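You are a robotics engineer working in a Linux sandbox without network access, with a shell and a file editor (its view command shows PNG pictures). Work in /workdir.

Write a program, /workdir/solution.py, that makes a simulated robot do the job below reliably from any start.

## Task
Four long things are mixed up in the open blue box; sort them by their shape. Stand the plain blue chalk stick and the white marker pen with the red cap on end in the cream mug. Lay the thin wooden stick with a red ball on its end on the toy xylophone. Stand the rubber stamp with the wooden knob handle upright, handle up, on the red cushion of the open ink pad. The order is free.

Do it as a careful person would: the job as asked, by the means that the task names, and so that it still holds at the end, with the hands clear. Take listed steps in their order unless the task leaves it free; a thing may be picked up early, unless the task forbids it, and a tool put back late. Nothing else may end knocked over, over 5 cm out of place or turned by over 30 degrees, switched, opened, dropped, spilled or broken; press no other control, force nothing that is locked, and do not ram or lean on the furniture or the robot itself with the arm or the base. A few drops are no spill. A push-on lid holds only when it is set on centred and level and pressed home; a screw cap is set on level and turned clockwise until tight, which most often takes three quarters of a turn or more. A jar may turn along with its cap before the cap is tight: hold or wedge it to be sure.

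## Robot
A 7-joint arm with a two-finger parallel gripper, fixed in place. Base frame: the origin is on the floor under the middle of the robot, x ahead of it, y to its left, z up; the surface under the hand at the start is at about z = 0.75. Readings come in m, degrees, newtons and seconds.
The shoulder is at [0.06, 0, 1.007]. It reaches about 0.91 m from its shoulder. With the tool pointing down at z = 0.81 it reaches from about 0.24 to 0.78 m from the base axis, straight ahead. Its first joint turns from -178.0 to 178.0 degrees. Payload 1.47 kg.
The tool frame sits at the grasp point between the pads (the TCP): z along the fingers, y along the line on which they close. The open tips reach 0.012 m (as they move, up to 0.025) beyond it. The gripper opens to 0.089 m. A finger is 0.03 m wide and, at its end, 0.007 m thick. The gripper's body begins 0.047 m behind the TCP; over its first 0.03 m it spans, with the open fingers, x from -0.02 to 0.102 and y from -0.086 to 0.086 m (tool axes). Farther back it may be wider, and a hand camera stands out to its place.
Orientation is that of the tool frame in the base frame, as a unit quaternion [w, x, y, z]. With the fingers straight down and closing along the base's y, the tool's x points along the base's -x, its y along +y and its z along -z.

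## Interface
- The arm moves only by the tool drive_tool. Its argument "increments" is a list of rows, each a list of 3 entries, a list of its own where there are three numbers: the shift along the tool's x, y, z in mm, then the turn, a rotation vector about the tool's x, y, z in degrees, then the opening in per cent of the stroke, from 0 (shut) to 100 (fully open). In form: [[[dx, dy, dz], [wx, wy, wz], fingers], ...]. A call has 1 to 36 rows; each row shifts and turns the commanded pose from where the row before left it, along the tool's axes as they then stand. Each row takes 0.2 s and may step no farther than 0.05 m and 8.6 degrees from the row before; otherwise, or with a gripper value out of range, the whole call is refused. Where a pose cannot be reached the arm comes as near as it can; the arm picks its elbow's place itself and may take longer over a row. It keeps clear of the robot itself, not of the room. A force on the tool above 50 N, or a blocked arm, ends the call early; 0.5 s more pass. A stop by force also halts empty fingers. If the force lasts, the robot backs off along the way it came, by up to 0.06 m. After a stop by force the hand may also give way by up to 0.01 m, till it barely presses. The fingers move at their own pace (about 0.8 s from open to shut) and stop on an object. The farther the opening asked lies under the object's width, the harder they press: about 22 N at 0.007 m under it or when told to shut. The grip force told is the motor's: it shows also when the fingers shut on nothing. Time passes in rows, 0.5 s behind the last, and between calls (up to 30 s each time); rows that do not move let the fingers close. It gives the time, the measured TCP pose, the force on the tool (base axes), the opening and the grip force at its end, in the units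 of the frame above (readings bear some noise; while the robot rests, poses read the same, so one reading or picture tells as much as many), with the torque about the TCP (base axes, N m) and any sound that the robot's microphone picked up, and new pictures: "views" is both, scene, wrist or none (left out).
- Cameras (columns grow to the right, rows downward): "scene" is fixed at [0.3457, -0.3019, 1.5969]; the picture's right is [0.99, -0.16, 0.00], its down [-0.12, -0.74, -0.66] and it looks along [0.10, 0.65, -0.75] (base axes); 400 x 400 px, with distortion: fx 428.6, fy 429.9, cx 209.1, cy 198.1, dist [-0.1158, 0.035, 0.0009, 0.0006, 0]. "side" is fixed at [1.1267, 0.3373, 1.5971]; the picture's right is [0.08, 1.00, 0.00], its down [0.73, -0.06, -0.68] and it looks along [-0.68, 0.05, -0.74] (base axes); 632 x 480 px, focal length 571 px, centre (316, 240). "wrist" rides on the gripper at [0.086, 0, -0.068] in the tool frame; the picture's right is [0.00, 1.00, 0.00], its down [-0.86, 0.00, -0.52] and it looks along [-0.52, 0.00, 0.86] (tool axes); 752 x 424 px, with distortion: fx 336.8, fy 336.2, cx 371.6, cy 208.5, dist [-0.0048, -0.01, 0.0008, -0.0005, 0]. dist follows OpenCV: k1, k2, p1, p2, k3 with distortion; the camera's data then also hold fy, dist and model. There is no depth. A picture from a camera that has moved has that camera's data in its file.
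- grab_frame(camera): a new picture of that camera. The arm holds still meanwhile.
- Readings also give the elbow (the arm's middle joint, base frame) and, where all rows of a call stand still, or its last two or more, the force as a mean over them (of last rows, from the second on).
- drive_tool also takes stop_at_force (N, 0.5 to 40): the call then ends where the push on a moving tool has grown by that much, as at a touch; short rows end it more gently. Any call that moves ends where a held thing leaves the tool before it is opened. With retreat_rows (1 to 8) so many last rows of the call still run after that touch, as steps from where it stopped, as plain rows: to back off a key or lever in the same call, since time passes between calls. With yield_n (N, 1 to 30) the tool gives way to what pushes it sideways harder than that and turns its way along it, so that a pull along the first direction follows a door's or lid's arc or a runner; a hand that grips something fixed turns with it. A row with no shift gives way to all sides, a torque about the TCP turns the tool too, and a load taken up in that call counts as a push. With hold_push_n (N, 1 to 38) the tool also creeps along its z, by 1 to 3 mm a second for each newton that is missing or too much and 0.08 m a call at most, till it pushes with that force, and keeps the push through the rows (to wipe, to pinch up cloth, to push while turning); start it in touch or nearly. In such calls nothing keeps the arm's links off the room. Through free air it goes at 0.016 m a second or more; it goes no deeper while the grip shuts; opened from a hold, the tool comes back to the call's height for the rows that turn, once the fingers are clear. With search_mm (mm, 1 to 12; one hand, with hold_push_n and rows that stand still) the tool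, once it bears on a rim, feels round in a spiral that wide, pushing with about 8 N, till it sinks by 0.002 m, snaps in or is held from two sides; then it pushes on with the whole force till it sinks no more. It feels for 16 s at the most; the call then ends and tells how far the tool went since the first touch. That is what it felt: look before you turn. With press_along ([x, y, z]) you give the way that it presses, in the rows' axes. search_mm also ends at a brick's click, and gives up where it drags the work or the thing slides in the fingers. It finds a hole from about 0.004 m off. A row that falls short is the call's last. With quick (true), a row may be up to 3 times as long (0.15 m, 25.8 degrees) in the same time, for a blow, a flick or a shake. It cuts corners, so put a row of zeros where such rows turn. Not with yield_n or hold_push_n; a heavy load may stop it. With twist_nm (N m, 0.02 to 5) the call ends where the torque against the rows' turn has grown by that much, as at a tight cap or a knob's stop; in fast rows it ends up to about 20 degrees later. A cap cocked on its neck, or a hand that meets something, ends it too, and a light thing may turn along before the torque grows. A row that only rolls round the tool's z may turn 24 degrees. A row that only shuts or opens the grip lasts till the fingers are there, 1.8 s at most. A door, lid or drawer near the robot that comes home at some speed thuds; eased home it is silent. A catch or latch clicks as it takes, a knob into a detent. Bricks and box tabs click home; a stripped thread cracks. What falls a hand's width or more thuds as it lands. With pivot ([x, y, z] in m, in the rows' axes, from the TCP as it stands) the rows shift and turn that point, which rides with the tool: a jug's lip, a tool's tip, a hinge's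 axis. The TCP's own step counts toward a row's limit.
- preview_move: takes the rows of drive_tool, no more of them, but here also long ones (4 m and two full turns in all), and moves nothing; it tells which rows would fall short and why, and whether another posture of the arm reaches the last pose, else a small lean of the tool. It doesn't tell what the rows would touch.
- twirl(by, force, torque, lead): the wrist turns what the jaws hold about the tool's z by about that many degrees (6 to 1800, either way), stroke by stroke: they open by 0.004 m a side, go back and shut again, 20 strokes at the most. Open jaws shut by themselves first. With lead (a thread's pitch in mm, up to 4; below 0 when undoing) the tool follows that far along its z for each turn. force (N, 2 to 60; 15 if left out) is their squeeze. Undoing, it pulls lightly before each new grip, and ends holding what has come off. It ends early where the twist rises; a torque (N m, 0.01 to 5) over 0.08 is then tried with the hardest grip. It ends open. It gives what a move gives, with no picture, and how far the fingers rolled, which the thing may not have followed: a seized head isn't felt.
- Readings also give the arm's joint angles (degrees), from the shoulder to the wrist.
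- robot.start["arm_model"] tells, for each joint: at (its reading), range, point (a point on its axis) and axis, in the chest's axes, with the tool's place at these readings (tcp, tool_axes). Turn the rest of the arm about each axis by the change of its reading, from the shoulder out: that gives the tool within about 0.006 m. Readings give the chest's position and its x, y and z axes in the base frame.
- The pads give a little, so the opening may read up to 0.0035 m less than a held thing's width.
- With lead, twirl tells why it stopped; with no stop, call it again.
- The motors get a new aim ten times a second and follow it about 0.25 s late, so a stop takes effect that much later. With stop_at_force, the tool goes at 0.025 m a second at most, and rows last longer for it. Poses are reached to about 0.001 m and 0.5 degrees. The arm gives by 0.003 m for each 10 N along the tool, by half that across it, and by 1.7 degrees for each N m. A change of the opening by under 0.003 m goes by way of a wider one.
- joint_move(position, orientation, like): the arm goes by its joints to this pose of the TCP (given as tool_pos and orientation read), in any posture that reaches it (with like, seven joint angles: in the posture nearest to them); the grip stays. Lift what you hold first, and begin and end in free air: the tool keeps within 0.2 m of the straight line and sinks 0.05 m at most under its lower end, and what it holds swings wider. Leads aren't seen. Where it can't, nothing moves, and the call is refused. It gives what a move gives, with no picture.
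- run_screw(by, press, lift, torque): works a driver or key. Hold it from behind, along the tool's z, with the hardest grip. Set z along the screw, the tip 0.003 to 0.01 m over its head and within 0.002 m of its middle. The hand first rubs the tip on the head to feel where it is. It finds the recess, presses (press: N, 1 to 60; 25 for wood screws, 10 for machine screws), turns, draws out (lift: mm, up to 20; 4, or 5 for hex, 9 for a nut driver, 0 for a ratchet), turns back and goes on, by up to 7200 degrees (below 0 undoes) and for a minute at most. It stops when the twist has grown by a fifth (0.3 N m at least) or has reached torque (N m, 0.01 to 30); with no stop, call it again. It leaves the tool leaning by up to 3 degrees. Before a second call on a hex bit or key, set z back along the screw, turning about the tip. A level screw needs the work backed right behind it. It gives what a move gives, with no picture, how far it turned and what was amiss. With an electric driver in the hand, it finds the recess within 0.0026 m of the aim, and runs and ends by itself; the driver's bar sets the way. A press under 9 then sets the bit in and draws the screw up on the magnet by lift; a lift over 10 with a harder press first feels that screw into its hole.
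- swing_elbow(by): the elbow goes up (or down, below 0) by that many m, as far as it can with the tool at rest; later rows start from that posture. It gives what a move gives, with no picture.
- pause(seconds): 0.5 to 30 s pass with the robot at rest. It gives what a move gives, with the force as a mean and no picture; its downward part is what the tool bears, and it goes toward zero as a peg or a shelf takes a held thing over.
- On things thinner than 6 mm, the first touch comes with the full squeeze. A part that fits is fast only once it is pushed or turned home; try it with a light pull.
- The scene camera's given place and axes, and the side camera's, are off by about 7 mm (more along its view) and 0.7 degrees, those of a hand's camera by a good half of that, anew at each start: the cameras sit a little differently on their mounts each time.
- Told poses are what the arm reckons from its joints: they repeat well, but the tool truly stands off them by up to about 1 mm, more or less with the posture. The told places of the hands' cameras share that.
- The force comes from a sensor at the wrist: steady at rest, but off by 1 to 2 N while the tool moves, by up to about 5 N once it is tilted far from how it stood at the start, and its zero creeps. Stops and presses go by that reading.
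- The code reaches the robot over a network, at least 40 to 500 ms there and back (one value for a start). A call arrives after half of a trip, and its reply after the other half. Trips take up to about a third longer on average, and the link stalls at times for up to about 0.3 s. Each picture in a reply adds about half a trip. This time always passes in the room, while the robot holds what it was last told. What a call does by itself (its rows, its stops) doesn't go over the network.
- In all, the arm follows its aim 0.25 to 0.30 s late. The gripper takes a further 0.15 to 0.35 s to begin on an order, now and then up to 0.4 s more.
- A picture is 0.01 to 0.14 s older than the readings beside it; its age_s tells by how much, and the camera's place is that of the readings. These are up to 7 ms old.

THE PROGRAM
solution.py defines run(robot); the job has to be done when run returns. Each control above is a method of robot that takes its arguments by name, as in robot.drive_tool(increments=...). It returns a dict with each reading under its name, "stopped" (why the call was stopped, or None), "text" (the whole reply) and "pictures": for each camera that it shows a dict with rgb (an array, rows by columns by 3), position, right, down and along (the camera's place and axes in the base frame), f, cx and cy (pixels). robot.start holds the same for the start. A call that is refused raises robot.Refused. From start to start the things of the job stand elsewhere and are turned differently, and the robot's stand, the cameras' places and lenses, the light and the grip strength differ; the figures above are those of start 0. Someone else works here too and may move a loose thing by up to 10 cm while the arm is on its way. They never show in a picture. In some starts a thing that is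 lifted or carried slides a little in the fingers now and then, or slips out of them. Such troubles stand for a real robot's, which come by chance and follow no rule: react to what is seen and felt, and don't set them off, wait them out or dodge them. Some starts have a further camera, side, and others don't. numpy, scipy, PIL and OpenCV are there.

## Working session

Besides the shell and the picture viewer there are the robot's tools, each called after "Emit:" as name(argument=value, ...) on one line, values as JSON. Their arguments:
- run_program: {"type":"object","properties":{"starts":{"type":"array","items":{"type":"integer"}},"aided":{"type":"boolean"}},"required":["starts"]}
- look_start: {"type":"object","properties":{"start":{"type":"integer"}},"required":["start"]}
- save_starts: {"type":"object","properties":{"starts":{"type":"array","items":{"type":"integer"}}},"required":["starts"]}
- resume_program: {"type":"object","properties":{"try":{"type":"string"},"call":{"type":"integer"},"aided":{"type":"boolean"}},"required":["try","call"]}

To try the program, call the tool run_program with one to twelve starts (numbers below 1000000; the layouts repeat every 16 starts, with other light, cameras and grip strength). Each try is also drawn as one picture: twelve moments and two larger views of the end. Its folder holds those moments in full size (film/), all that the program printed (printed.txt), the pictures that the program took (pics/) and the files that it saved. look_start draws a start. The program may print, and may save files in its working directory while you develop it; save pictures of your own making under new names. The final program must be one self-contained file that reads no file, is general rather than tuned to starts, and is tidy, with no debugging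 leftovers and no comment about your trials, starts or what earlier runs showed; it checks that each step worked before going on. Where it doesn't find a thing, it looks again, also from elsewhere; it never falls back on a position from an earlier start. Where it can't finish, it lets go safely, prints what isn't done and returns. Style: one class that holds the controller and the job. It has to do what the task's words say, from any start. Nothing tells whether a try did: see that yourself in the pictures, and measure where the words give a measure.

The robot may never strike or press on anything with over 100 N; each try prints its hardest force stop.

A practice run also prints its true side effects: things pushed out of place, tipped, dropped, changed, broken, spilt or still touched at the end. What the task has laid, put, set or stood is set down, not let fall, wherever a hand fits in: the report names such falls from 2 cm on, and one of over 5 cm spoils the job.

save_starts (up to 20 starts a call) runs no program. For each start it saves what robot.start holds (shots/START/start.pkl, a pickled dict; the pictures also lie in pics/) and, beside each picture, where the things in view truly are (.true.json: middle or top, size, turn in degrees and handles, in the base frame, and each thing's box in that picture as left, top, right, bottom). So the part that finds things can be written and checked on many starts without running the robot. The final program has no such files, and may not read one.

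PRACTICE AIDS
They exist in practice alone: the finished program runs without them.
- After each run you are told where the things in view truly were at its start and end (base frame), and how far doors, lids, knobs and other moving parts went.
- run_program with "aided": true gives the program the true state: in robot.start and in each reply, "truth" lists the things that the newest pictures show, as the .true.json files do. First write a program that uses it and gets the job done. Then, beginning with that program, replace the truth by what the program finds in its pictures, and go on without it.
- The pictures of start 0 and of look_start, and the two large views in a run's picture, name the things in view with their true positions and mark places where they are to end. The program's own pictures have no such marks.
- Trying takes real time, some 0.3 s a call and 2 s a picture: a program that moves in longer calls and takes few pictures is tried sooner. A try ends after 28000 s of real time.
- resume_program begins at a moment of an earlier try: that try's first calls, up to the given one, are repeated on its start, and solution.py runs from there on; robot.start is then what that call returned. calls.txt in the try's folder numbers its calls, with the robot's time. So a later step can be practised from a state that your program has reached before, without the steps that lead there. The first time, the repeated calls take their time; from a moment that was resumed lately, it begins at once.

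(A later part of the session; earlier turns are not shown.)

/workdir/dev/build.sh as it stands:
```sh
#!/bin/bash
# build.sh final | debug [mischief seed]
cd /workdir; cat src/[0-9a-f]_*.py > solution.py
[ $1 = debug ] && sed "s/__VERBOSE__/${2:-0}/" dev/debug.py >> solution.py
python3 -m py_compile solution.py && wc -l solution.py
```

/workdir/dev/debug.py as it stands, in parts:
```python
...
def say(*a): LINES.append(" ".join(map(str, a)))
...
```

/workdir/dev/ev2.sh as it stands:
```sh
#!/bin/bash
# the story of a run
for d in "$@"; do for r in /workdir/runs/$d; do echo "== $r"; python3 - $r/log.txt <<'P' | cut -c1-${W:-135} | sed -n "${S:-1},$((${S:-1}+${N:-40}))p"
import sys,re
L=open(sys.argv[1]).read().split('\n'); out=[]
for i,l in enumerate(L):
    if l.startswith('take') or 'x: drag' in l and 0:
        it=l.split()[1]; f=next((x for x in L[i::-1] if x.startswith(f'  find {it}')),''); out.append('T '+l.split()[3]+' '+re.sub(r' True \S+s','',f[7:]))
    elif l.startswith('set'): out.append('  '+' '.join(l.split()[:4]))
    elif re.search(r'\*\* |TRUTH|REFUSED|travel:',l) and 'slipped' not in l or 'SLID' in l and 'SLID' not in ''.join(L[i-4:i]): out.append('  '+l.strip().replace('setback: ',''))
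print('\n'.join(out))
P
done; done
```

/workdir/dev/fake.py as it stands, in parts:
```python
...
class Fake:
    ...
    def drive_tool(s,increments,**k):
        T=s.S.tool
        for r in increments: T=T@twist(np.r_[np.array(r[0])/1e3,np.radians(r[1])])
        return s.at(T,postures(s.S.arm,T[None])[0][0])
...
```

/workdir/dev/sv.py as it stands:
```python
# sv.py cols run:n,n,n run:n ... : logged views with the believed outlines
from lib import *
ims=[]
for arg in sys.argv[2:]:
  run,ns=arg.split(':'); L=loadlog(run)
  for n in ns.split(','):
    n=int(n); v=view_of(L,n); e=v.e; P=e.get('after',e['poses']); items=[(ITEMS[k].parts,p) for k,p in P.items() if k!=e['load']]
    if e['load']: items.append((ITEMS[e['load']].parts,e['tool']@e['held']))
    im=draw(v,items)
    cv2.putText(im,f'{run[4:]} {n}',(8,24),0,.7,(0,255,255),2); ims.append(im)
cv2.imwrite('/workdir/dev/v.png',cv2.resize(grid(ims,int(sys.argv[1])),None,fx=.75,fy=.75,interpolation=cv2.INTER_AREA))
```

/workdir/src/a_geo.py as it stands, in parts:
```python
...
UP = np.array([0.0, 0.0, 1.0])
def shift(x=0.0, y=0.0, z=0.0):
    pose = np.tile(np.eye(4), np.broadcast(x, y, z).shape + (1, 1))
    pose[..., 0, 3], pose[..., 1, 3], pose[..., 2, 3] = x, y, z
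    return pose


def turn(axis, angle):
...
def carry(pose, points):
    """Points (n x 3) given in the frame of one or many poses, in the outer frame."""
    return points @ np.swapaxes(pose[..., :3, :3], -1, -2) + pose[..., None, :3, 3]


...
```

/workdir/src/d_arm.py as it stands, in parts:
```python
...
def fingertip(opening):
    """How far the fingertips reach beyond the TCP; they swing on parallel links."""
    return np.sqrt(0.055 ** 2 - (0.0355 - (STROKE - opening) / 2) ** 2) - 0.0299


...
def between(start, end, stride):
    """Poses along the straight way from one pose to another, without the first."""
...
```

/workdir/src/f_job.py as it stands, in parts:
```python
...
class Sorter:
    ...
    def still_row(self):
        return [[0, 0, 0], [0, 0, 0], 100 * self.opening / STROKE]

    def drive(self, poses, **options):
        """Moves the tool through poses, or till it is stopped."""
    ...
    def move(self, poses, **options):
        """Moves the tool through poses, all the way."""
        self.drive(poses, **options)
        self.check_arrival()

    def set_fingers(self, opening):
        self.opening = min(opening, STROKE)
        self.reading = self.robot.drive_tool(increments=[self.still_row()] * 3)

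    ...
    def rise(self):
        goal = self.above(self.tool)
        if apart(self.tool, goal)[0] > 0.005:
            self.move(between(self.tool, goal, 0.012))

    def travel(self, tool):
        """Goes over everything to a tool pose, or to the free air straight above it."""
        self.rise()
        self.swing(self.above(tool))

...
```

Emit:
run_program(starts=[35,36,37,38,39,40,41,42], aided=true)

```text
start 35: the program ran to its end; ended at 509 s after 218 calls; force stops 0; side effects: none; picture: runs/021_start35/film.png
truly, at the start (base frame, m): chalk stick middle [0.537, -0.219, 0.802], turned -135.0 degrees; mug top [0.318, -0.099, 0.757], turned -56.0 degrees; rubber stamp middle [0.484, -0.18, 0.793], turned -135.0 degrees; ink pad top [0.825, 0.325, 0.764], turned -175.0 degrees; marker pen middle [0.566, -0.141, 0.763], turned -45.0 degrees; xylophone mallet middle [0.617, -0.091, 0.765], turned -77.0 degrees; toy xylophone middle [0.683, -0.287, 0.771], turned 115.0 degrees; gift box middle [0.566, -0.141, 0.798], turned -135.0 degrees; mug middle [0.328, -0.114, 0.797], turned -56.0 degrees; gift box lid middle [0.897, -0.02, 0.839], turned -133.0 degrees; gift box middle [0.897, -0.02, 0.798], turned -133.0 degrees
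truly, at the end (base frame, m): chalk stick middle [0.318, -0.092, 0.805], turned -107.0 degrees; mug top [0.318, -0.099, 0.757], turned -56.0 degrees; rubber stamp middle [0.825, 0.327, 0.803], turned 20.0 degrees; ink pad top [0.825, 0.325, 0.764], turned -175.0 degrees; marker pen middle [0.316, -0.119, 0.824], turned 132.0 degrees; xylophone mallet middle [0.688, -0.284, 0.801], turned 24.0 degrees; toy xylophone middle [0.683, -0.287, 0.771], turned 115.0 degrees; mug middle [0.328, -0.114, 0.797], turned -56.0 degrees; gift box middle [0.566, -0.141, 0.798], turned -135.0 degrees; song book middle [0.482, -0.453, 0.756], turned -147.0 degrees; rice cake bag middle [0.104, -0.512, 0.764], turned 148.0 degrees
truly, parts that move: rear wheels turns from 0 (shut) to 360 (open) degrees: -0 at the start, -0 to -0 on the way, -0 at the end; front wheels turns from 0 (shut) to 360 (open) degrees: -0 at the start, -0 to -0 on the way, -0 at the end; kitchen scale tare button slides from 0 (shut) to 2 (open) mm: -0 at the start, -0 to -0 on the way, -0 at the end
all four things are in their places
end t 508.3 calls 218 pics 84 cpu 32

start 36: the program ran to its end; ended at 439 s after 206 calls; force stops 0; side effects: none; picture: runs/021_start36/film.png
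truly, at the start (base frame, m): chalk stick middle [0.535, 0.225, 0.802], turned -90.0 degrees; mug top [0.354, -0.068, 0.757], turned 176.0 degrees; rubber stamp middle [0.47, 0.215, 0.793], turned -90.0 degrees; ink pad top [0.349, 0.677, 0.764], turned 77.0 degrees; marker pen middle [0.5, 0.3, 0.763], turned 0.0 degrees; xylophone mallet middle [0.5, 0.372, 0.765], turned -32.0 degrees; toy xylophone middle [0.671, 0.234, 0.771], turned 170.0 degrees; mug middle [0.336, -0.067, 0.797], turned 176.0 degrees; nail polish bottle cap middle [0.631, -0.217, 0.795], turned -90.0 degrees; nail polish bottle cap middle [0.625, -0.247, 0.795], turned -90.0 degrees; nail polish bottle cap middle [0.601, -0.268, 0.795], turned -90.0 degrees; nail polish bottle cap middle [0.577, -0.289, 0.795], turned -90.0 degrees; nail polish bottle cap middle [0.673, -0.205, 0.795], turned -90.0 degrees; nail polish bottle cap middle [0.658, -0.232, 0.795], turned -90.0 degrees; nail polish bottle middle [0.631, -0.217, 0.786], turned -90.0 degrees; rice cake bag middle [0.436, -0.289, 0.764], turned -167.0 degrees
truly, at the end (base frame, m): chalk stick middle [0.359, -0.064, 0.805], turned -141.0 degrees; mug top [0.354, -0.068, 0.757], turned 176.0 degrees; rubber stamp middle [0.345, 0.676, 0.803], turned 76.0 degrees; ink pad top [0.35, 0.677, 0.764], turned 77.0 degrees; marker pen middle [0.343, -0.078, 0.824], turned 74.0 degrees; xylophone mallet middle [0.672, 0.239, 0.801], turned 79.0 degrees; toy xylophone middle [0.671, 0.234, 0.771], turned 170.0 degrees; mug middle [0.336, -0.067, 0.797], turned 176.0 degrees; rice cake bag middle [0.436, -0.289, 0.764], turned -167.0 degrees; rice cake bag middle [0.502, -0.34, 0.791], turned 179.0 degrees; nail polish bottle cap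 middle [0.577, -0.289, 0.795], turned -90.0 degrees; rice cake bag middle [0.38, -0.439, 0.783], turned -134.0 degrees; nail polish bottle cap middle [0.601, -0.268, 0.795], turned -90.0 degrees; nail polish bottle middle [0.577, -0.289, 0.786], turned -90.0 degrees; nail polish bottle cap middle [0.631, -0.217, 0.795], turned -90.0 degrees; nail polish bottle cap middle [0.625, -0.247, 0.795], turned -90.0 degrees
truly, parts that move: rear wheels turns from 0 (shut) to 360 (open) degrees: -0 at the start, -0 to -0 on the way, -0 at the end; front wheels turns from 0 (shut) to 360 (open) degrees: -0 at the start, -0 to -0 on the way, -0 at the end
all four things are in their places
end t 438.6 calls 206 pics 81 cpu 30

start 37: the program ran to its end; ended at 610 s after 273 calls; force stops 0; side effects: none; picture: runs/021_start37/film.png
truly, at the start (base frame, m): chalk stick middle [0.485, 0.175, 0.802], turned -90.0 degrees; mug top [0.389, -0.079, 0.757], turned -104.0 degrees; rubber stamp middle [0.42, 0.165, 0.793], turned -90.0 degrees; ink pad top [0.365, 0.662, 0.764], turned -166.0 degrees; marker pen middle [0.45, 0.25, 0.763], turned 0.0 degrees; xylophone mallet middle [0.45, 0.322, 0.765], turned -32.0 degrees; toy xylophone middle [0.708, 0.191, 0.771], turned 87.0 degrees; mug middle [0.385, -0.096, 0.797], turned -104.0 degrees; gift box middle [0.45, 0.25, 0.798], turned -90.0 degrees; song book middle [0.611, -0.03, 0.756], turned -102.0 degrees; nail polish bottle cap middle [0.581, -0.267, 0.795], turned -90.0 degrees
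truly, at the end (base frame, m): chalk stick middle [0.391, -0.074, 0.805], turned -117.0 degrees; mug top [0.389, -0.079, 0.757], turned -104.0 degrees; rubber stamp middle [0.365, 0.662, 0.803], turned 12.0 degrees; ink pad top [0.365, 0.662, 0.764], turned -166.0 degrees; marker pen middle [0.379, -0.097, 0.824], turned 71.0 degrees; xylophone mallet middle [0.713, 0.191, 0.802], turned 177.0 degrees; toy xylophone middle [0.708, 0.191, 0.771], turned 87.0 degrees; mug middle [0.385, -0.096, 0.797], turned -104.0 degrees; rice cake bag middle [0.386, -0.339, 0.764], turned -167.0 degrees; nail polish bottle cap middle [0.527, -0.339, 0.795], turned -90.0 degrees; nail polish bottle cap middle [0.551, -0.318, 0.795], turned -90.0 degrees; nail polish bottle cap middle [0.581, -0.267, 0.795], turned -90.0 degrees; rice cake bag middle [0.452, -0.39, 0.791], turned 179.0 degrees; nail polish bottle cap middle [0.575, -0.297, 0.795], turned -90.0 degrees; nail polish bottle middle [0.527, -0.339, 0.786], turned -90.0 degrees; nail polish bottle middle [0.551, -0.318, 0.786], turned -90.0 degrees
truly, parts that move: rear wheels turns from 0 (shut) to 360 (open) degrees: -0 at the start, -0 to -0 on the way, -0 at the end; front wheels turns from 0 (shut) to 360 (open) degrees: -0 at the start, -0 to -0 on the way, -0 at the end; kitchen scale tare button slides from 0 (shut) to 2 (open) mm: -0 at the start, -0 to -0 on the way, -0 at the end
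setback: the marker has moved
all four things are in their places
end t 609.8 calls 273 pics 106 cpu 42

start 38: the program ran to its end; ended at 911 s after 345 calls; force stops 0; side effects: none; picture: runs/021_start38/film.png
truly, at the start (base frame, m): chalk stick middle [0.485, -0.475, 0.802], turned -90.0 degrees; mug top [0.345, -0.607, 0.757], turned -75.0 degrees; rubber stamp middle [0.42, -0.485, 0.793], turned -90.0 degrees; ink pad top [0.375, 0.127, 0.764], turned -144.0 degrees; marker pen middle [0.45, -0.4, 0.763], turned 0.0 degrees; xylophone mallet middle [0.45, -0.328, 0.765], turned -32.0 degrees; toy xylophone middle [0.701, -0.372, 0.771], turned 175.0 degrees; gift box lid middle [0.599, -0.08, 0.839], turned -88.0 degrees; gift box middle [0.599, -0.08, 0.798], turned -88.0 degrees; ink pad middle [0.396, 0.098, 0.758], turned -144.0 degrees; gift box middle [0.45, -0.4, 0.798], turned -90.0 degrees
truly, at the end (base frame, m): chalk stick middle [0.34, -0.607, 0.805], turned 176.0 degrees; mug top [0.345, -0.607, 0.757], turned -75.0 degrees; rubber stamp middle [0.375, 0.128, 0.803], turned -142.0 degrees; ink pad top [0.375, 0.127, 0.764], turned -144.0 degrees; marker pen middle [0.365, -0.605, 0.824], turned 165.0 degrees; xylophone mallet middle [0.705, -0.365, 0.802], turned -97.0 degrees; toy xylophone middle [0.701, -0.372, 0.771], turned 175.0 degrees; mug middle [0.35, -0.624, 0.797], turned -75.0 degrees; gift box middle [0.454, -0.386, 0.798], turned -90.0 degrees; song book middle [0.611, -0.68, 0.756], turned -102.0 degrees
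truly, parts that move: rear wheels turns from 0 (shut) to 360 (open) degrees: -0 at the start, -0 to -0 on the way, -0 at the end; front wheels turns from 0 (shut) to 360 (open) degrees: -0 at the start, -0 to -0 on the way, -0 at the end; kitchen scale tare button slides from 0 (shut) to 2 (open) mm: -0 at the start, -0 to -0 on the way, -0 at the end
setback: the marker has moved
all four things are in their places
end t 910.0 calls 345 pics 132 cpu 71

start 39: the program ran to its end; ended at 480 s after 225 calls; force stops 0; side effects: none; picture: runs/021_start39/film.png
truly, at the start (base frame, m): chalk stick middle [0.535, 0.225, 0.802], turned -90.0 degrees; mug top [0.296, -0.047, 0.757], turned -37.0 degrees; rubber stamp middle [0.47, 0.215, 0.793], turned -90.0 degrees; ink pad top [0.332, 0.387, 0.764], turned 10.0 degrees; marker pen middle [0.5, 0.3, 0.763], turned 0.0 degrees; xylophone mallet middle [0.5, 0.372, 0.765], turned -32.0 degrees; toy xylophone middle [0.734, 0.332, 0.771], turned 174.0 degrees; ink pad middle [0.326, 0.423, 0.758], turned 10.0 degrees; gift box middle [0.5, 0.3, 0.798], turned -90.0 degrees
truly, at the end (base frame, m): chalk stick middle [0.301, -0.04, 0.805], turned -114.0 degrees; mug top [0.298, -0.045, 0.757], turned -36.0 degrees; rubber stamp middle [0.329, 0.387, 0.803], turned -171.0 degrees; ink pad top [0.333, 0.387, 0.764], turned 10.0 degrees; marker pen middle [0.292, -0.065, 0.824], turned 97.0 degrees; xylophone mallet middle [0.737, 0.335, 0.802], turned -97.0 degrees; toy xylophone middle [0.734, 0.332, 0.771], turned 174.0 degrees; mug middle [0.312, -0.055, 0.797], turned -36.0 degrees; rice cake bag middle [0.436, -0.289, 0.764], turned -167.0 degrees; rice cake bag middle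 [0.38, -0.439, 0.783], turned -134.0 degrees; rice cake bag middle [0.502, -0.34, 0.791], turned 179.0 degrees; nail polish bottle cap middle [0.577, -0.289, 0.795], turned -90.0 degrees; nail polish bottle cap middle [0.601, -0.268, 0.795], turned -90.0 degrees; nail polish bottle middle [0.577, -0.289, 0.786], turned -90.0 degrees; bath duck middle [0.271, -0.526, 0.771], turned -167.0 degrees; nail polish bottle cap middle [0.625, -0.247, 0.795], turned -90.0 degrees
truly, parts that move: rear wheels turns from 0 (shut) to 360 (open) degrees: -0 at the start, -0 to -0 on the way, -0 at the end; front wheels turns from 0 (shut) to 360 (open) degrees: -0 at the start, -0 to -0 on the way, -0 at the end
all four things are in their places
end t 479.8 calls 225 pics 84 cpu 35

start 40: the program ran to its end; ended at 1285 s after 524 calls; force stops 0; side effects: none; picture: runs/021_start40/film.png
truly, at the start (base frame, m): chalk stick middle [0.485, 0.225, 0.802], turned -90.0 degrees; rubber stamp middle [0.42, 0.215, 0.793], turned -90.0 degrees; ink pad top [0.375, 0.609, 0.764], turned -112.0 degrees; marker pen middle [0.45, 0.3, 0.763], turned 0.0 degrees; xylophone mallet middle [0.45, 0.372, 0.765], turned -32.0 degrees; toy xylophone middle [0.641, 0.319, 0.771], turned 0.0 degrees; mug middle [0.238, 0.102, 0.797], turned 73.0 degrees; gift box middle [0.45, 0.3, 0.798], turned -90.0 degrees
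truly, at the end (base frame, m): chalk stick middle [0.232, 0.076, 0.807], turned -71.0 degrees; rubber stamp middle [0.375, 0.608, 0.803], turned -114.0 degrees; ink pad top [0.375, 0.609, 0.764], turned -112.0 degrees; marker pen middle [0.224, 0.098, 0.824], turned 42.0 degrees; xylophone mallet middle [0.642, 0.311, 0.802], turned -90.0 degrees; toy xylophone middle [0.641, 0.319, 0.771], turned 0.0 degrees; mug middle [0.237, 0.099, 0.797], turned 80.0 degrees; gift box middle [0.443, 0.268, 0.798], turned -90.0 degrees; rice cake bag middle [0.386, -0.289, 0.764], turned -167.0 degrees; song book middle [0.611, 0.02, 0.756], turned -102.0 degrees; nail polish bottle cap middle [0.581, -0.217, 0.795], turned -90.0 degrees; nail polish bottle cap middle [0.527, -0.289, 0.795], turned -90.0 degrees; nail polish bottle cap middle [0.551, -0.268, 0.795], turned -90.0 degrees; nail polish bottle cap middle [0.575, -0.247, 0.795], turned -90.0 degrees; nail polish bottle middle [0.581, -0.217, 0.786], turned -90.0 degrees; rice cake bag middle [0.452, -0.34, 0.791], turned 179.0 degrees
truly, parts that move: rear wheels turns from 0 (shut) to 360 (open) degrees: -0 at the start, -0 to -0 on the way, -0 at the end; front wheels turns from 0 (shut) to 360 (open) degrees: -0 at the start, -0 to -0 on the way, -0 at the end
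setback: it found no way there; nothing moved
setback: it found no way there; nothing moved
setback: the marker has moved
setback: the way planned for the marker no longer fits
setback: a move has ended early: stopped in row 11: the force on the tool changed by as much as was asked; the commanded pose now lies on the row's line, as far along as the tool got
setback: the way planned for the marker no longer fits
all four things are in their places
end t 1284.4 calls 524 pics 187 cpu 84

start 41: the program ran to its end; ended at 1147 s after 493 calls; force stops 0; side effects: blue gift box was pushed out of place; picture: runs/021_start41/film.png
truly, at the start (base frame, m): chalk stick middle [0.535, 0.225, 0.802], turned -90.0 degrees; mug top [0.404, 0.056, 0.757], turned -83.0 degrees; rubber stamp middle [0.47, 0.215, 0.793], turned -90.0 degrees; ink pad top [0.415, 0.627, 0.764], turned -108.0 degrees; marker pen middle [0.5, 0.3, 0.763], turned 0.0 degrees; xylophone mallet middle [0.5, 0.372, 0.765], turned -32.0 degrees; toy xylophone middle [0.748, 0.261, 0.771], turned -111.0 degrees
truly, at the end (base frame, m): chalk stick middle [0.408, 0.063, 0.805], turned -108.0 degrees; mug top [0.405, 0.058, 0.757], turned -82.0 degrees; rubber stamp middle [0.409, 0.627, 0.803], turned 72.0 degrees; ink pad top [0.415, 0.627, 0.764], turned -108.0 degrees; marker pen middle [0.4, 0.04, 0.824], turned -102.0 degrees; xylophone mallet middle [0.74, 0.264, 0.802], turned 159.0 degrees; toy xylophone middle [0.748, 0.261, 0.771], turned -111.0 degrees; mug middle [0.407, 0.04, 0.797], turned -82.0 degrees; rice cake bag middle [0.436, -0.289, 0.764], turned -167.0 degrees; nail polish bottle cap middle [0.631, -0.217, 0.795], turned -90.0 degrees;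 nail polish bottle cap middle [0.601, -0.268, 0.795], turned -90.0 degrees; nail polish bottle cap middle [0.577, -0.289, 0.795], turned -90.0 degrees; nail polish bottle cap middle [0.625, -0.247, 0.795], turned -90.0 degrees; song book middle [0.661, 0.02, 0.756], turned -102.0 degrees; nail polish bottle middle [0.631, -0.217, 0.786], turned -90.0 degrees; nail polish bottle cap middle [0.673, -0.205, 0.795], turned -90.0 degrees
truly, parts that move: rear wheels turns from 0 (shut) to 360 (open) degrees: -0 at the start, -0 to -0 on the way, -0 at the end; front wheels turns from 0 (shut) to 360 (open) degrees: -0 at the start, -0 to -0 on the way, -0 at the end
setback: the stamp has moved
setback: the stamp has moved
setback: the marker has moved
all four things are in their places
end t 1146.8 calls 493 pics 184 cpu 118

start 42: the program ran to its end; ended at 586 s after 240 calls; force stops 0; side effects: none; picture: runs/021_start42/film.png
truly, at the start (base frame, m): chalk stick middle [0.485, 0.225, 0.802], turned -90.0 degrees; mug top [0.291, 0.088, 0.757], turned 165.0 degrees; rubber stamp middle [0.42, 0.215, 0.793], turned -90.0 degrees; ink pad top [0.397, 0.734, 0.764], turned 41.0 degrees; marker pen middle [0.45, 0.3, 0.763], turned 0.0 degrees; xylophone mallet middle [0.45, 0.372, 0.765], turned -32.0 degrees; toy xylophone middle [0.697, 0.229, 0.771], turned 127.0 degrees; gift box middle [0.45, 0.3, 0.798], turned -90.0 degrees; mug middle [0.274, 0.093, 0.797], turned 165.0 degrees; gift box lid middle [0.599, 0.62, 0.839], turned -88.0 degrees
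truly, at the end (base frame, m): chalk stick middle [0.29, 0.094, 0.805], turned -77.0 degrees; mug top [0.291, 0.088, 0.757], turned 165.0 degrees; rubber stamp middle [0.397, 0.733, 0.803], turned -132.0 degrees; ink pad top [0.397, 0.734, 0.764], turned 41.0 degrees; marker pen middle [0.295, 0.071, 0.824], turned -176.0 degrees; xylophone mallet middle [0.702, 0.232, 0.802], turned -143.0 degrees; toy xylophone middle [0.697, 0.229, 0.771], turned 127.0 degrees; mug middle [0.274, 0.093, 0.797], turned 165.0 degrees; rice cake bag middle [0.386, -0.289, 0.764], turned -167.0 degrees; nail polish bottle cap middle [0.581, -0.217, 0.795], turned -90.0 degrees; rice cake bag middle [0.452, -0.34, 0.791], turned 179.0 degrees; song book middle [0.611, 0.02, 0.756], turned -102.0 degrees; nail polish bottle middle [0.581, -0.217, 0.786], turned -90.0 degrees; nail polish bottle middle [0.623, -0.205, 0.786], turned -90.0 degrees; gift box middle [0.45, 0.3, 0.798], turned -90.0 degrees
truly, parts that move: rear wheels turns from 0 (shut) to 360 (open) degrees: -0 at the start, -0 to -0 on the way, -0 at the end; front wheels turns from 0 (shut) to 360 (open) degrees: -0 at the start, -0 to -0 on the way, -0 at the end; kitchen scale tare button slides from 0 (shut) to 2 (open) mm: -0 at the start, -0 to -0 on the way, -0 at the end
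all four things are in their places
end t 585.8 calls 240 pics 92 cpu 38
```

```bash
cd /workdir; N=80 W=150 dev/ev2.sh '021_start38' '021_start41' | grep -v "^T.*chalk\|^T.*mallet\|set chalk\|set mallet"
```

```text
== /workdir/runs/021_start38
T 59 stamp v[21, 22] 0.94/1.00 [ 0.42  -0.485  0.793] up 1.00 err [ 0.4 -0.1 -0. ] tilt 0
  set stamp call 68
T 122 marker v[45, 46] 0.89/1.00 [ 0.45  -0.399  0.763] up 0.00 err [ 0.1  0.8 -0. ] tilt 0
  set marker call 131
T 149 marker v[55, 56] 0.88/1.00 [ 0.45  -0.349  0.763] up 0.00 err [ 1.5 -0.7 -0. ] tilt 0
  TRUTH marker pen moved [ 66. -47.   1.] between v59 and v60
  ** the marker has moved
T 168 marker v[63, 64] 0.82/1.00 [ 0.515 -0.395  0.763] up -0.00 err [-0.2  0.1 -1. ] tilt 108
  ** x: no plan
T 189 marker v[73, 74] 0.76/1.00 [ 0.515 -0.395  0.763] up 0.00 err [-0.2  0.  -1. ] tilt 108
  ** x: no plan
  ** x: drag marker call 189
  ** x: stroke [-10.  24.] from [ 0.505 -0.396  0.795] tip-thing [-8. -6. 68.] z [ 0.14  0.01 -0.99] x [0.99 0.07 0.14]
  TRUTH marker pen moved [-2. 15.  0.] between v80 and v81
  TRUTH gift box moved [ 0. 15.  0.] between v80 and v81
T 211 marker v[81, 82] 0.76/1.00 [ 0.513 -0.38   0.763] up 0.00 err [-0.2  0.3 -1. ] tilt 90
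  ** x: no plan
  ** x: drag marker call 211
  ** x: stroke [-14. -26.] from [ 0.507 -0.38   0.795] tip-thing [-8. -2. 68.] z [ 0.14  0.01 -0.99] x [0.99 0.07 0.14]
  TRUTH marker pen moved [ -6. -18.   0.] between v88 and v89
  TRUTH gift box moved [  4. -14.   0.] between v88 and v89
T 233 marker v[89, 90] 0.80/1.00 [ 0.509 -0.398  0.763] up -0.00 err [ 1.5 -0.1 -1. ] tilt 36
  ** x: no plan
  ** x: drag marker call 233
  ** x: stroke [-34.  23.] from [ 0.513 -0.398  0.795] tip-thing [-8.  8. 67.] z [ 0.14  0.01 -0.99] x [0.99 0.06 0.14]
  TRUTH marker pen moved [-13.  14.  -2.] between v93 and v94
  TRUTH gift box moved [ 0. 13.  0.] between v93 and v94
T 249 marker v[94, 95] 0.86/1.00 [ 0.496 -0.384  0.763] up 0.00 err [ 1.6 -0.5  1. ] tilt 54
  ** x: no plan
  ** x: drag marker call 249
  ** x: stroke [-40.  -2.] from [ 0.504 -0.384  0.795] tip-thing [-8. 12. 68.] z [ 0.14  0.01 -0.99] x [0.99 0.06 0.14]
  TRUTH marker pen moved [-18.  -1.   1.] between v98 and v99
T 265 marker v[99, 100] 0.86/1.00 [ 0.475 -0.385  0.763] up -0.00 err [-1.2 -0.3 -0. ] tilt 179
  set marker call 274
  SLID marker v106 base [ 3.8  1.  -0.9] tool [-1.  -3.8  0.8] tilt 156 up 0.00
T 292 marker v[109, 110] 0.88/1.00 [ 0.456 -0.336  0.763] up -0.00 err [-1.2 -0.3  1. ] tilt 162
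  set marker call 301
  ** all four things are in their places
  ** end t 910.0 calls 345 pics 132 cpu 71
== /workdir/runs/021_start41
  SLID chalk v17 base [-3.4  1.5 -1.8] tool [-3.7 -0.4  1.6] tilt 2 up 1.00
T 57 stamp v[21, 22] 0.94/1.00 [0.47  0.216 0.793] up 1.00 err [ 0.4  1.3 -0. ] tilt 0
  ** the stamp has moved
T 69 stamp v[26, 27] 0.94/1.00 [0.47  0.216 0.793] up 1.00 err [ 0.3  1.2 -0. ] tilt 0
  ** the stamp has moved
T 81 stamp v[31, 32] 0.94/1.00 [0.47  0.216 0.793] up 1.00 err [ 0.3  0.6 -0. ] tilt 0
  set stamp call 90
T 144 marker v[55, 56] 0.88/1.00 [0.5   0.301 0.763] up -0.00 err [ 0.1  1.  -0. ] tilt 0
  SLID marker v61 base [-4.6 -0.9  2.3] tool [-4.3  1.  -3. ] tilt 22 up -0.49
  set marker call 153
T 173 marker v[65, 66] 0.87/1.00 [0.502 0.254 0.763] up 0.00 err [ 1.9  0.4 -0. ] tilt 0
  TRUTH marker pen moved [71. 42.  0.] between v69 and v70
  ** the marker has moved
  travel: off 0.7mm 0.2deg joints [26.3, 2.2, 11.5, 127.7, -43.1, 25.7, 38.7] planned [ 39.   2.  -1. 128. -42.  25.  38.]
  [call 191] REFUSED it found no way there; nothing moved {'position': [0.3903463376694929, -0.040256239528160286, 0.9696492054862462], 'orientation':
T 193 marker v[73, 74] 0.80/0.99 [0.57  0.297 0.763] up 0.00 err [-0.6  1.  -0. ] tilt 144
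  ** x: no plan
  [call 196] REFUSED it found no way there; nothing moved {'position': [0.3949494264420816, -0.035415524474494205, 0.9771492054345972], 'orientation':
T 215 marker v[83, 84] 0.79/0.99 [0.57  0.297 0.763] up 0.00 err [-0.5  1.3 -0. ] tilt 144
  ** x: no plan
  ** x: drag marker call 215
  ** x: stroke [-9. 60.] from [0.561 0.297 0.795] tip-thing [-8. -6. 68.] z [ 0.14  0.   -0.99] x [0.99 0.02 0.14]
  TRUTH marker pen moved [ 2. 38.  1.] between v90 and v91
  TRUTH gift box moved [ 4. 36.  0.] between v90 and v91
T 237 marker v[91, 92] 0.77/1.00 [0.572 0.335 0.763] up 0.00 err [-1.   1.2 -1. ] tilt 126
  ** x: no plan
  ** x: drag marker call 237
  ** x: stroke [-8. -0.] from [0.561 0.335 0.795] tip-thing [-8. -8. 68.] z [ 0.14  0.01 -0.99] x [0.99 0.04 0.14]
T 259 marker v[99, 100] 0.79/1.00 [0.569 0.334 0.763] up -0.00 err [-0.6  0.4 -1. ] tilt 108
  ** x: no plan
  ** x: drag marker call 259
  ** x: stroke [-17.  24.] from [0.564 0.334 0.795] tip-thing [-8. -2. 67.] z [ 0.14  0.   -0.99] x [0.99 0.03 0.14]
  TRUTH marker pen moved [-8. 15.  0.] between v106 and v107
  TRUTH gift box moved [ 2. 13.  0.] between v106 and v107
  TRUTH gift box lid moved [1. 8. 0.] between v106 and v107
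T 281 marker v[107, 108] 0.81/1.00 [0.563 0.351 0.763] up -0.00 err [ 0.7  1.5 -1. ] tilt 54
  ** x: no plan
  ** x: drag marker call 281
  ** x: stroke [-23. -26.] from [0.561 0.35  0.795] tip-thing [-8.  2. 67.] z [ 0.14  0.   -0.99] x [0.99 0.03 0.14]
  TRUTH marker pen moved [-11. -18.  -2.] between v111 and v112
  TRUTH gift box moved [  2. -16.   0.] between v111 and v112
T 297 marker v[112, 113] 0.83/1.00 [0.552 0.331 0.763] up -0.00 err [1.  0.4 1. ] tilt 36
  ** x: no plan
  ** x: drag marker call 297
  ** x: stroke [-41.  24.] from [0.561 0.332 0.795] tip-thing [-8. 12. 67.] z [ 0.14  0.   -0.99] x [0.99 0.02 0.14]
  TRUTH marker pen moved [20. 14.  2.] between v116 and v117
  TRUTH gift box moved [ 0. 13.  0.] between v116 and v117
T 313 marker v[117, 118] 0.81/1.00 [0.571 0.345 0.763] up -0.00 err [-0.4  0.4 -1. ] tilt 90
  ** x: no plan
  ** x: drag marker call 313
  ** x: stroke [-16.  -1.] from [0.565 0.345 0.795] tip-thing [-8. -2. 67.] z [ 0.14  0.01 -0.99] x [0.99 0.04 0.14]
  TRUTH marker pen moved [-10.  -1.   0.] between v124 and v125
T 335 marker v[125, 126] 0.82/1.00 [0.562 0.345 0.763] up 0.00 err [ 1.3  1.  -1. ] tilt 36
  ** x: no plan
  ** x: drag marker call 335
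  ** x: stroke [-32.  -1.] from [0.567 0.345 0.795] tip-thing [-8.  8. 68.] z [ 0.14  0.   -0.99] x [0.99 0.03 0.14]
  TRUTH marker pen moved [-6.  0. -1.] between v129 and v130
T 364 marker v[136, 137] 0.83/1.00 [0.557 0.345 0.763] up -0.00 err [ 2.  1. -0.] tilt 0
  ** x: no plan
  ** x: drag marker call 364
  ** x: stroke [-33.  24.] from [0.562 0.345 0.795] tip-thing [-8.  8. 67.] z [ 0.14  0.   -0.99] x [0.99 0.03 0.14]
  TRUTH marker pen moved [ 4. 14.  0.] between v140 and v141
  TRUTH gift box moved [ 0. 12.  0.] between v140 and v141
  TRUTH gift box lid moved [2. 9. 0.] between v140 and v141
T 380 marker v[141, 142] 0.84/1.00 [0.56  0.359 0.763] up 0.00 err [ 0.9  1.  -0. ] tilt 18
  ** x: no plan
  ** x: drag marker call 380
  ** x: stroke [-25.  24.] from [0.559 0.359 0.795] tip-thing [-8.  2. 68.] z [ 0.14  0.   -0.99] x [0.99 0.03 0.14]
  TRUTH marker pen moved [-9. 14. -1.] between v145 and v146
  TRUTH gift box moved [ 1. 13.  0.] between v145 and v146
  TRUTH gift box lid moved [ 1. 11.  0.] between v145 and v146
T 396 marker v[146, 147] 0.85/1.00 [0.551 0.373 0.763] up -0.00 err [0.9 0.8 1. ] tilt 54
  ** x: no plan
  ** x: drag marker call 396
  ** x: stroke [-40.  -1.] from [0.559 0.373 0.795] tip-thing [-8. 12. 67.] z [ 0.14  0.   -0.99] x [0.99 0.03 0.14]
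  TRUTH marker pen moved [-19.   0.   1.] between v150 and v151
T 412 marker v[151, 152] 0.84/1.00 [0.53  0.373 0.763] up 0.00 err [-0.9  0.6 -0. ] tilt 179
```

```bash
cd /workdir; N=80 W=150 dev/ev2.sh '021_start40' '021_start37'
```

```text
== /workdir/runs/021_start40
  travel: off 0.3mm 0.3deg joints [52.6, 3.0, 11.4, 110.5, -38.3, 81.6, 128.8] planned [ 65.   3.  -2. 110. -38.  81. 128.]
T 27 chalk v[9, 10] 0.71/1.00 [0.485 0.225 0.802] up 1.00 err [-0.1  0.4 -0. ] tilt 0
  set chalk call 36
T 58 stamp v[21, 22] 0.94/1.00 [0.42  0.216 0.793] up 1.00 err [-0.   0.6 -0. ] tilt 0
  set stamp call 67
T 89 mallet v[33, 34] 0.97/1.00 [0.45  0.372 0.761] up 0.04 err [-0.1  0.2 -0. ] tilt 0
  set mallet call 98
T 121 marker v[45, 46] 0.89/1.00 [0.45  0.301 0.763] up -0.00 err [-0.   1.1 -0. ] tilt 0
  travel: off 0.8mm 0.2deg joints [28.9, 1.8, 12.6, 128.4, -8.0, 44.3, 47.1] planned [ 42.   2.  -0. 128.  -7.  44.  47.]
  set marker call 130
T 149 marker v[55, 56] 0.88/1.00 [0.449 0.249 0.763] up 0.00 err [-0.9  0.2 -0. ] tilt 0
  TRUTH marker pen moved [ 0. 10.  0.] between v60 and v61
T 166 marker v[61, 62] 0.85/1.00 [0.449 0.26  0.763] up 0.00 err [-0.9  0.9 -0. ] tilt 0
  set marker call 175
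  [call 187] REFUSED it found no way there; nothing moved {'position': [0.2526006419176865, 0.054225226453420455, 1.0082772392155857], 'orientation': 
  ** it found no way there; nothing moved
  set marker call 193
  [call 194] REFUSED it found no way there; nothing moved {'position': [0.25898660066839474, 0.05563674459266566, 1.008277239225646], 'orientation': [
  ** it found no way there; nothing moved
  set marker call 200
  [call 201] REFUSED it found no way there; nothing moved {'position': [0.26071565467652524, 0.055565082147030015, 1.0082772392260932], 'orientation':
  ** it found no way there; nothing moved
T 220 marker v[77, 78] 0.89/1.00 [0.449 0.257 0.763] up -0.00 err [-1.1  0.4 -1. ] tilt 36
  set marker call 229
  [call 241] REFUSED it found no way there; nothing moved {'position': [0.25097077293470227, 0.053434970799199, 1.0079391342670023], 'orientation': [-
  ** it found no way there; nothing moved
  set marker call 247
  [call 248] REFUSED it found no way there; nothing moved {'position': [0.25954022219373946, 0.05463843994118827, 1.0079391342688688], 'orientation': 
  ** it found no way there; nothing moved
  set marker call 254
  [call 255] REFUSED it found no way there; nothing moved {'position': [0.25917885959228326, 0.05399961236363545, 1.0079391342681872], 'orientation': 
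  ** it found no way there; nothing moved
T 274 marker v[93, 94] 0.89/1.00 [0.449 0.258 0.763] up 0.00 err [-0.8  0.5 -1. ] tilt 36
  TRUTH marker pen moved [48. 61. -1.] between v97 and v98
  ** the marker has moved
T 293 marker v[101, 102] 0.84/1.00 [0.5   0.318 0.763] up 0.00 err [ 1.7 -0.  -0. ] tilt 179
  ** x: no plan
T 315 marker v[111, 112] 0.83/1.00 [0.5   0.318 0.763] up 0.00 err [ 1.5 -0.1 -0. ] tilt 179
  ** x: no plan
  ** x: drag marker call 315
  ** x: stroke [-49. -47.] from [0.498 0.298 0.795] tip-thing [-8. -8. 49.] z [ 0.14 -0.01 -0.99] x [ 0.99 -0.06  0.14]
  TRUTH marker pen moved [-12. -29.  -1.] between v115 and v116
  TRUTH gift box moved [ -8. -29.   0.] between v115 and v116
T 331 marker v[116, 117] 0.81/1.00 [0.487 0.289 0.763] up -0.00 err [0.6 0.  1. ] tilt 145
  set marker call 340
  ** the way planned for the marker no longer fits
  set marker call 350
T 370 marker v[130, 131] 0.88/1.00 [0.449 0.245 0.763] up -0.00 err [0.9 0.3 1. ] tilt 162
  set marker call 379
  [call 391] REFUSED it found no way there; nothing moved {'position': [0.2557931458283866, 0.05341927236654918, 1.0069209461739033], 'orientation': [
  ** it found no way there; nothing moved
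  set marker call 397
  SLID marker v145 base [-14.   -3.3   0.9] tool [-6.8 -0.1 12.7] tilt 80 up 1.00
  ** a move has ended early: stopped in row 11: the force on the tool changed by as much as was asked; the commanded pose now lies on the row's line, 
  TRUTH chalk stick moved [ -3. -16.   2.] between v145 and v146
  set marker call 413
  travel: off 0.4mm 0.3deg joints [33.4, 2.4, 14.6, 120.2, -11.7, 122.7, -11.9] planned [ 48.   2.   0. 120. -12. 123. -13.]
  travel: off 0.5mm 0.2deg joints [32.7, 2.5, 15.3, 120.2, -11.7, 122.7, -11.7] planned [ 48.   2.   0. 120. -12. 123. -12.]
  SLID marker v151 base [-1.1 -5.8  0.1] tool [-2.4  2.1  4.9] tilt 69 up 0.92
  ** the way planned for the marker no longer fits
T 446 marker v[154, 155] 0.88/1.00 [0.45  0.247 0.763] up -0.00 err [1.6 0.2 1. ] tilt 162
  set marker call 455
T 474 marker v[164, 165] 0.88/1.00 [0.442 0.215 0.763] up 0.00 err [1.7 0.2 1. ] tilt 162
  set marker call 483
  ** all four things are in their places
  ** end t 1284.4 calls 524 pics 187 cpu 84
== /workdir/runs/021_start37
T 26 chalk v[9, 10] 0.74/1.00 [0.485 0.175 0.802] up 1.00 err [-0.2 -0.1 -0. ] tilt 0
  set chalk call 35
T 58 stamp v[21, 22] 0.94/1.00 [0.42  0.165 0.793] up 1.00 err [ 0.1 -0.3 -0. ] tilt 0
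  set stamp call 67
T 89 mallet v[33, 34] 0.97/1.00 [0.45  0.322 0.761] up 0.04 err [-0.5 -0.3 -0. ] tilt 0
  set mallet call 98
T 121 marker v[45, 46] 0.88/1.00 [0.45  0.251 0.763] up 0.00 err [-0.3  0.9  0. ] tilt 0
  TRUTH marker pen moved [ 4. 97.  1.] between v49 and v50
  ** the marker has moved
T 140 marker v[53, 54] 0.87/1.00 [0.454 0.348 0.763] up 0.00 err [ 0.1  0.6 -1. ] tilt 54
  ** x: no plan
  [call 143] REFUSED it found no way there; nothing moved {'position': [0.35818221976767417, -0.1535576567157553, 0.9910377812717818], 'orientation': 
T 162 marker v[63, 64] 0.87/1.00 [0.454 0.348 0.763] up 0.00 err [ 0.1  1.1 -1. ] tilt 54
  ** x: no plan
  ** x: drag marker call 162
  ** x: stroke [  6. -32.] from [0.452 0.353 0.795] tip-thing [-8.  8. 68.] z [ 0.01  0.14 -0.99] x [0.09 0.99 0.14]
  TRUTH marker pen moved [  3. -16.  -2.] between v67 and v68
T 178 marker v[68, 69] 0.88/1.00 [0.457 0.332 0.763] up -0.00 err [-0.1  0.6  1. ] tilt 54
  ** x: no plan
  ** x: drag marker call 178
  ** x: stroke [  6. -39.] from [0.455 0.34  0.795] tip-thing [-8. 12. 67.] z [ 0.01  0.14 -0.99] x [0.1  0.98 0.14]
  TRUTH marker pen moved [  4. -21.   1.] between v72 and v73
T 194 marker v[73, 74] 0.88/1.00 [0.461 0.308 0.763] up -0.00 err [-0.3 -1.7 -0. ] tilt 162
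  set marker call 203
T 221 marker v[83, 84] 0.88/1.00 [0.449 0.198 0.763] up -0.00 err [ 0.4  0.4 -0. ] tilt 162
  set marker call 230
  ** all four things are in their places
  ** end t 609.8 calls 273 pics 106 cpu 42
```

```bash
cd /workdir/dev; cat resume.py sc_wall.py; python3 sv.py 2 021_start41:112,114,115,116,128,129
```

```text
# resume.py RUN CALL [scenario.py] [mischief]: a debug build that goes on from a moment of an earlier run
from lib import *
import zlib,base64,os
L=loadlog(sys.argv[1]); call=int(sys.argv[2]); e=[e for e in L['log'] if e['call']<=call][-1]
st=dict(start=L['start'],call=call,mount=L['log'][-1]['mount'],white=e['white'],clutter=L['clutter'],poses=e.get('after',e['poses']))
os.system('/workdir/dev/build.sh debug '+(sys.argv[4] if len(sys.argv)>4 else '0'))
open('/workdir/solution.py','a').write(f"STATE = {base64.b85encode(zlib.compress(pickle.dumps(st)))!r}\n"+(open(sys.argv[3]).read() if len(sys.argv)>3 and sys.argv[3]!='-' else ''))
def scenario(s):
    for item in (MARKER,):
        s.withdraw(); s.locate(item); box = s.poses[BOX.name]; x = carry(invert(box), s.middle(item)[None])[0, 0]
        a = box @ shift(x + 0.035, 0, 0.008) @ turn("x", 180) @ shift(z=-fingertip(0.0)); b = box @ shift(-0.1335 + GAP + 0.009 + 0.015, 0, 0.008) @ turn("x", 180) @ shift(z=-fingertip(0.0))
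        s.set_fingers(0.0); s.travel(a); s.move(between(s.tool, a, 0.005)); s.move(between(a, b, 0.002)); s.withdraw(); s.locate(item)
        say("** x: pushed to", carry(invert(box), s.middle(item)[None])[0], "call", s.robot.n)
        s.sort(item, True); s.sort(item, True)
    s.run = lambda: None
GAP = 0.012
```

View /workdir/dev/v.png

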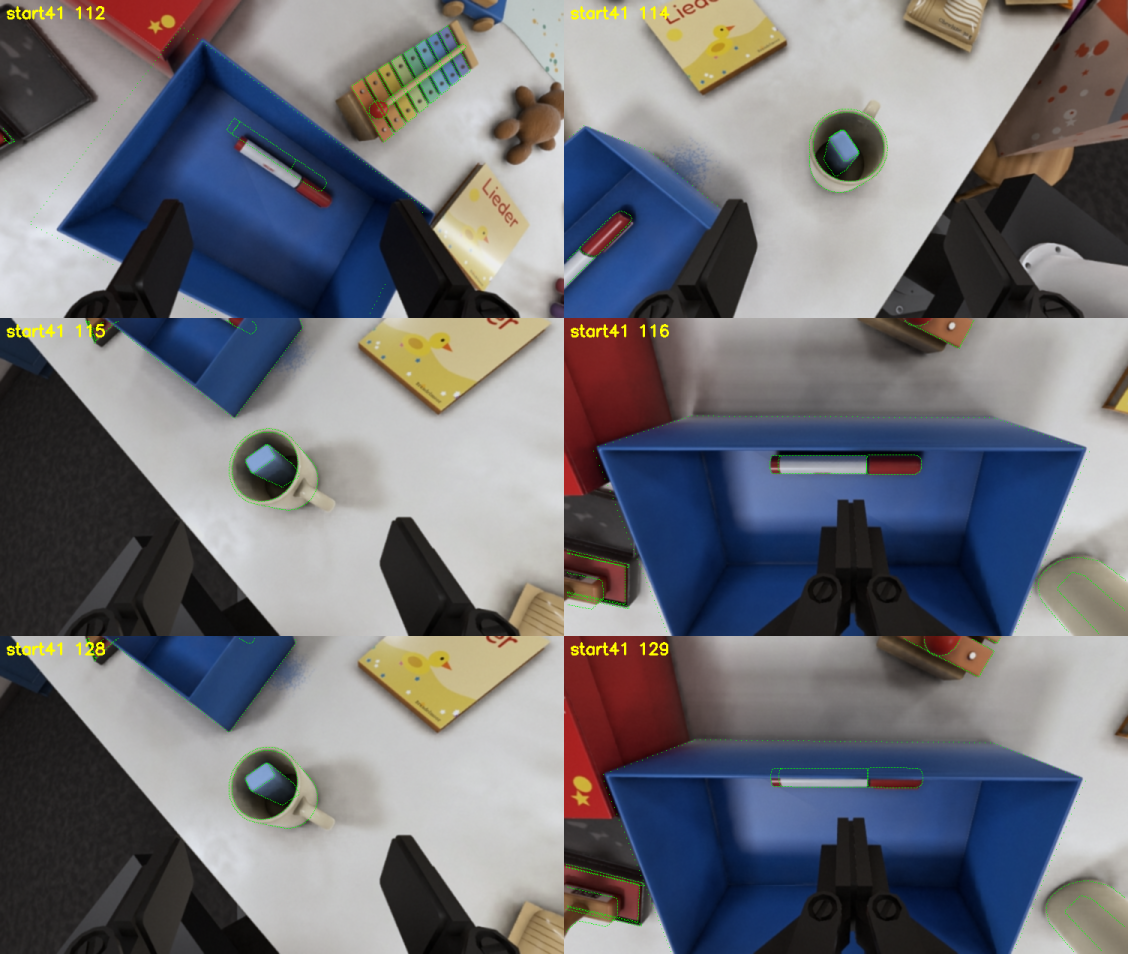

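```bash
cd /workdir/dev; cat > sc_roll.py <<'E'
def where(s):
    r = s.robot.drive_tool(increments=[s.still_row()], views="both"); s.reading = r
    T = r["truth"]; T = T.get("things") if isinstance(T, dict) else T
    m = next((t for t in T if t["name"] == "marker pen"), None); b = [t for t in T if t["name"] == "gift box" and t["centre"][1] < 0.5]
    tip = carry(s.tool, fingertip(0) * UP[None])[0]
    return m and np.array(m["centre"]), f"marker {m and m['centre']} yaw {m and m['yaw']} tilt {m and m['tilt']} tip {tip.round(4)} F {r['ft_force']} box {b and b[0]['centre'][:2]}"
def stroke(s, c, off, length, push, pitch, steps, flip=0, speed=0.002):
    d = np.sign(length)
    T = shift(c[0] - d * off, c[1], 0.7715) @ turn("y", pitch) @ turn("z", flip) @ turn("x", 180) @ shift(z=-fingertip(0.0))
    s.set_fingers(0.0); s.travel(T); s.move(between(s.tool, shift(z=0.012) @ T, 0.005), stop_at_force=6)
    s.drive(between(s.tool, shift(z=-0.02) @ s.tool, 0.001), stop_at_force=3)
    say(f"** x: off {off} len {length} push {push} pitch {pitch} flip {flip}"); say("** x:   down", where(s)[1])
    for k in range(steps):
        s.move(between(s.tool, shift(length / steps) @ s.tool, speed), **({"hold_push_n": push} if push else {})); say("** x:   step", where(s)[1])
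    s.rise(); c, text = where(s); say("** x:   up  ", text); return c
def scenario(s):
    c, text = where(s); c = np.array([0.552, 0.331, 0.763]) if c is None else c
    for args in PLAN:
        n = stroke(s, c, *args); c = c if n is None else n
    s.run = lambda: None
PLAN = [(0.010, -0.040, 4, -8, 1), (0.010, 0.030, 4, -8, 1), (0.010, -0.040, 4, -8, 5), (0.010, 0.030, 2, -8, 1), (0.010, -0.040, 2, -8, 1)]
E
python3 resume.py 021_start41 297 sc_roll.py
```

```text
1620 solution.py
```

Emit:
resume_program(try="021_start41", call=297, aided=true)

```text
start 41: the program ran to its end; ended at 764 s after 49 calls; force stops 0; side effects: blue gift box is still touched; picture: runs/022_start41/film.png
truly, at the start (base frame, m): chalk stick middle [0.535, 0.225, 0.802], turned -90.0 degrees; mug top [0.404, 0.056, 0.757], turned -83.0 degrees; rubber stamp middle [0.47, 0.215, 0.793], turned -90.0 degrees; ink pad top [0.415, 0.627, 0.764], turned -108.0 degrees; marker pen middle [0.5, 0.3, 0.763], turned 0.0 degrees; xylophone mallet middle [0.5, 0.372, 0.765], turned -32.0 degrees; toy xylophone middle [0.748, 0.261, 0.771], turned -111.0 degrees
truly, at the end (base frame, m): chalk stick middle [0.408, 0.063, 0.805], turned -108.0 degrees; mug top [0.405, 0.058, 0.757], turned -82.0 degrees; rubber stamp middle [0.409, 0.627, 0.803], turned 72.0 degrees; ink pad top [0.415, 0.627, 0.764], turned -108.0 degrees; marker pen middle [0.582, 0.338, 0.763], turned -88.0 degrees; xylophone mallet middle [0.74, 0.264, 0.802], turned 159.0 degrees; toy xylophone middle [0.748, 0.261, 0.771], turned -111.0 degrees; gift box middle [0.51, 0.338, 0.798], turned -89.0 degrees; gift box lid middle [0.651, 0.631, 0.839], turned -89.0 degrees; gift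 box middle [0.651, 0.63, 0.798], turned -89.0 degrees; ink pad middle [0.449, 0.616, 0.758], turned -108.0 degrees; song book middle [0.661, 0.02, 0.756], turned -102.0 degrees; mug middle [0.407, 0.04, 0.797], turned -82.0 degrees; rear wheels middle [0.916, 0.264, 0.763], turned to -0.0 degrees (shut 0.0, open 360.0); wooden lorry middle [0.926, 0.236, 0.777], turned -70.0 degrees; front wheels middle [0.936, 0.208, 0.763], turned to -0.0 degrees (shut 0.0, open 360.0)
truly, parts that move: rear wheels turns from 0 (shut) to 360 (open) degrees: -0 at the start, -0 to -0 on the way, -0 at the end; front wheels turns from 0 (shut) to 360 (open) degrees: -0 at the start, -0 to -0 on the way, -0 at the end
Traceback (most recent call last):
  File "solution.py", line 1640, in scenario
    n = stroke(s, c, *args); c = c if n is None else n
  File "solution.py", line 1631, in stroke
    s.set_fingers(0.0); s.travel(T); s.move(between(s.tool, shift(z=0.012) @ T, 0.005), stop_at_force=6)
                                     ~~~~~~^^^^^^^^^^^^^^^^^^^^^^^^^^^^^^^^^^^^^^^^^^^^^^^^^^^^^^^^^^^^^
  File "solution.py", line 1058, in move
    self.check_arrival()
    ~~~~~~~~~~~~~~~~~~^^
  File "solution.py", line 1053, in check_arrival
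    raise RuntimeError(f"a move has ended early: {self.reading['stopped']}")
RuntimeError: a move has ended early: stopped in row 9: the force on the tool changed by as much as was asked; the commanded pose now lies on the row's line, as far along as the tool got

end t 764.2 calls 346 pics 0 cpu 1
```

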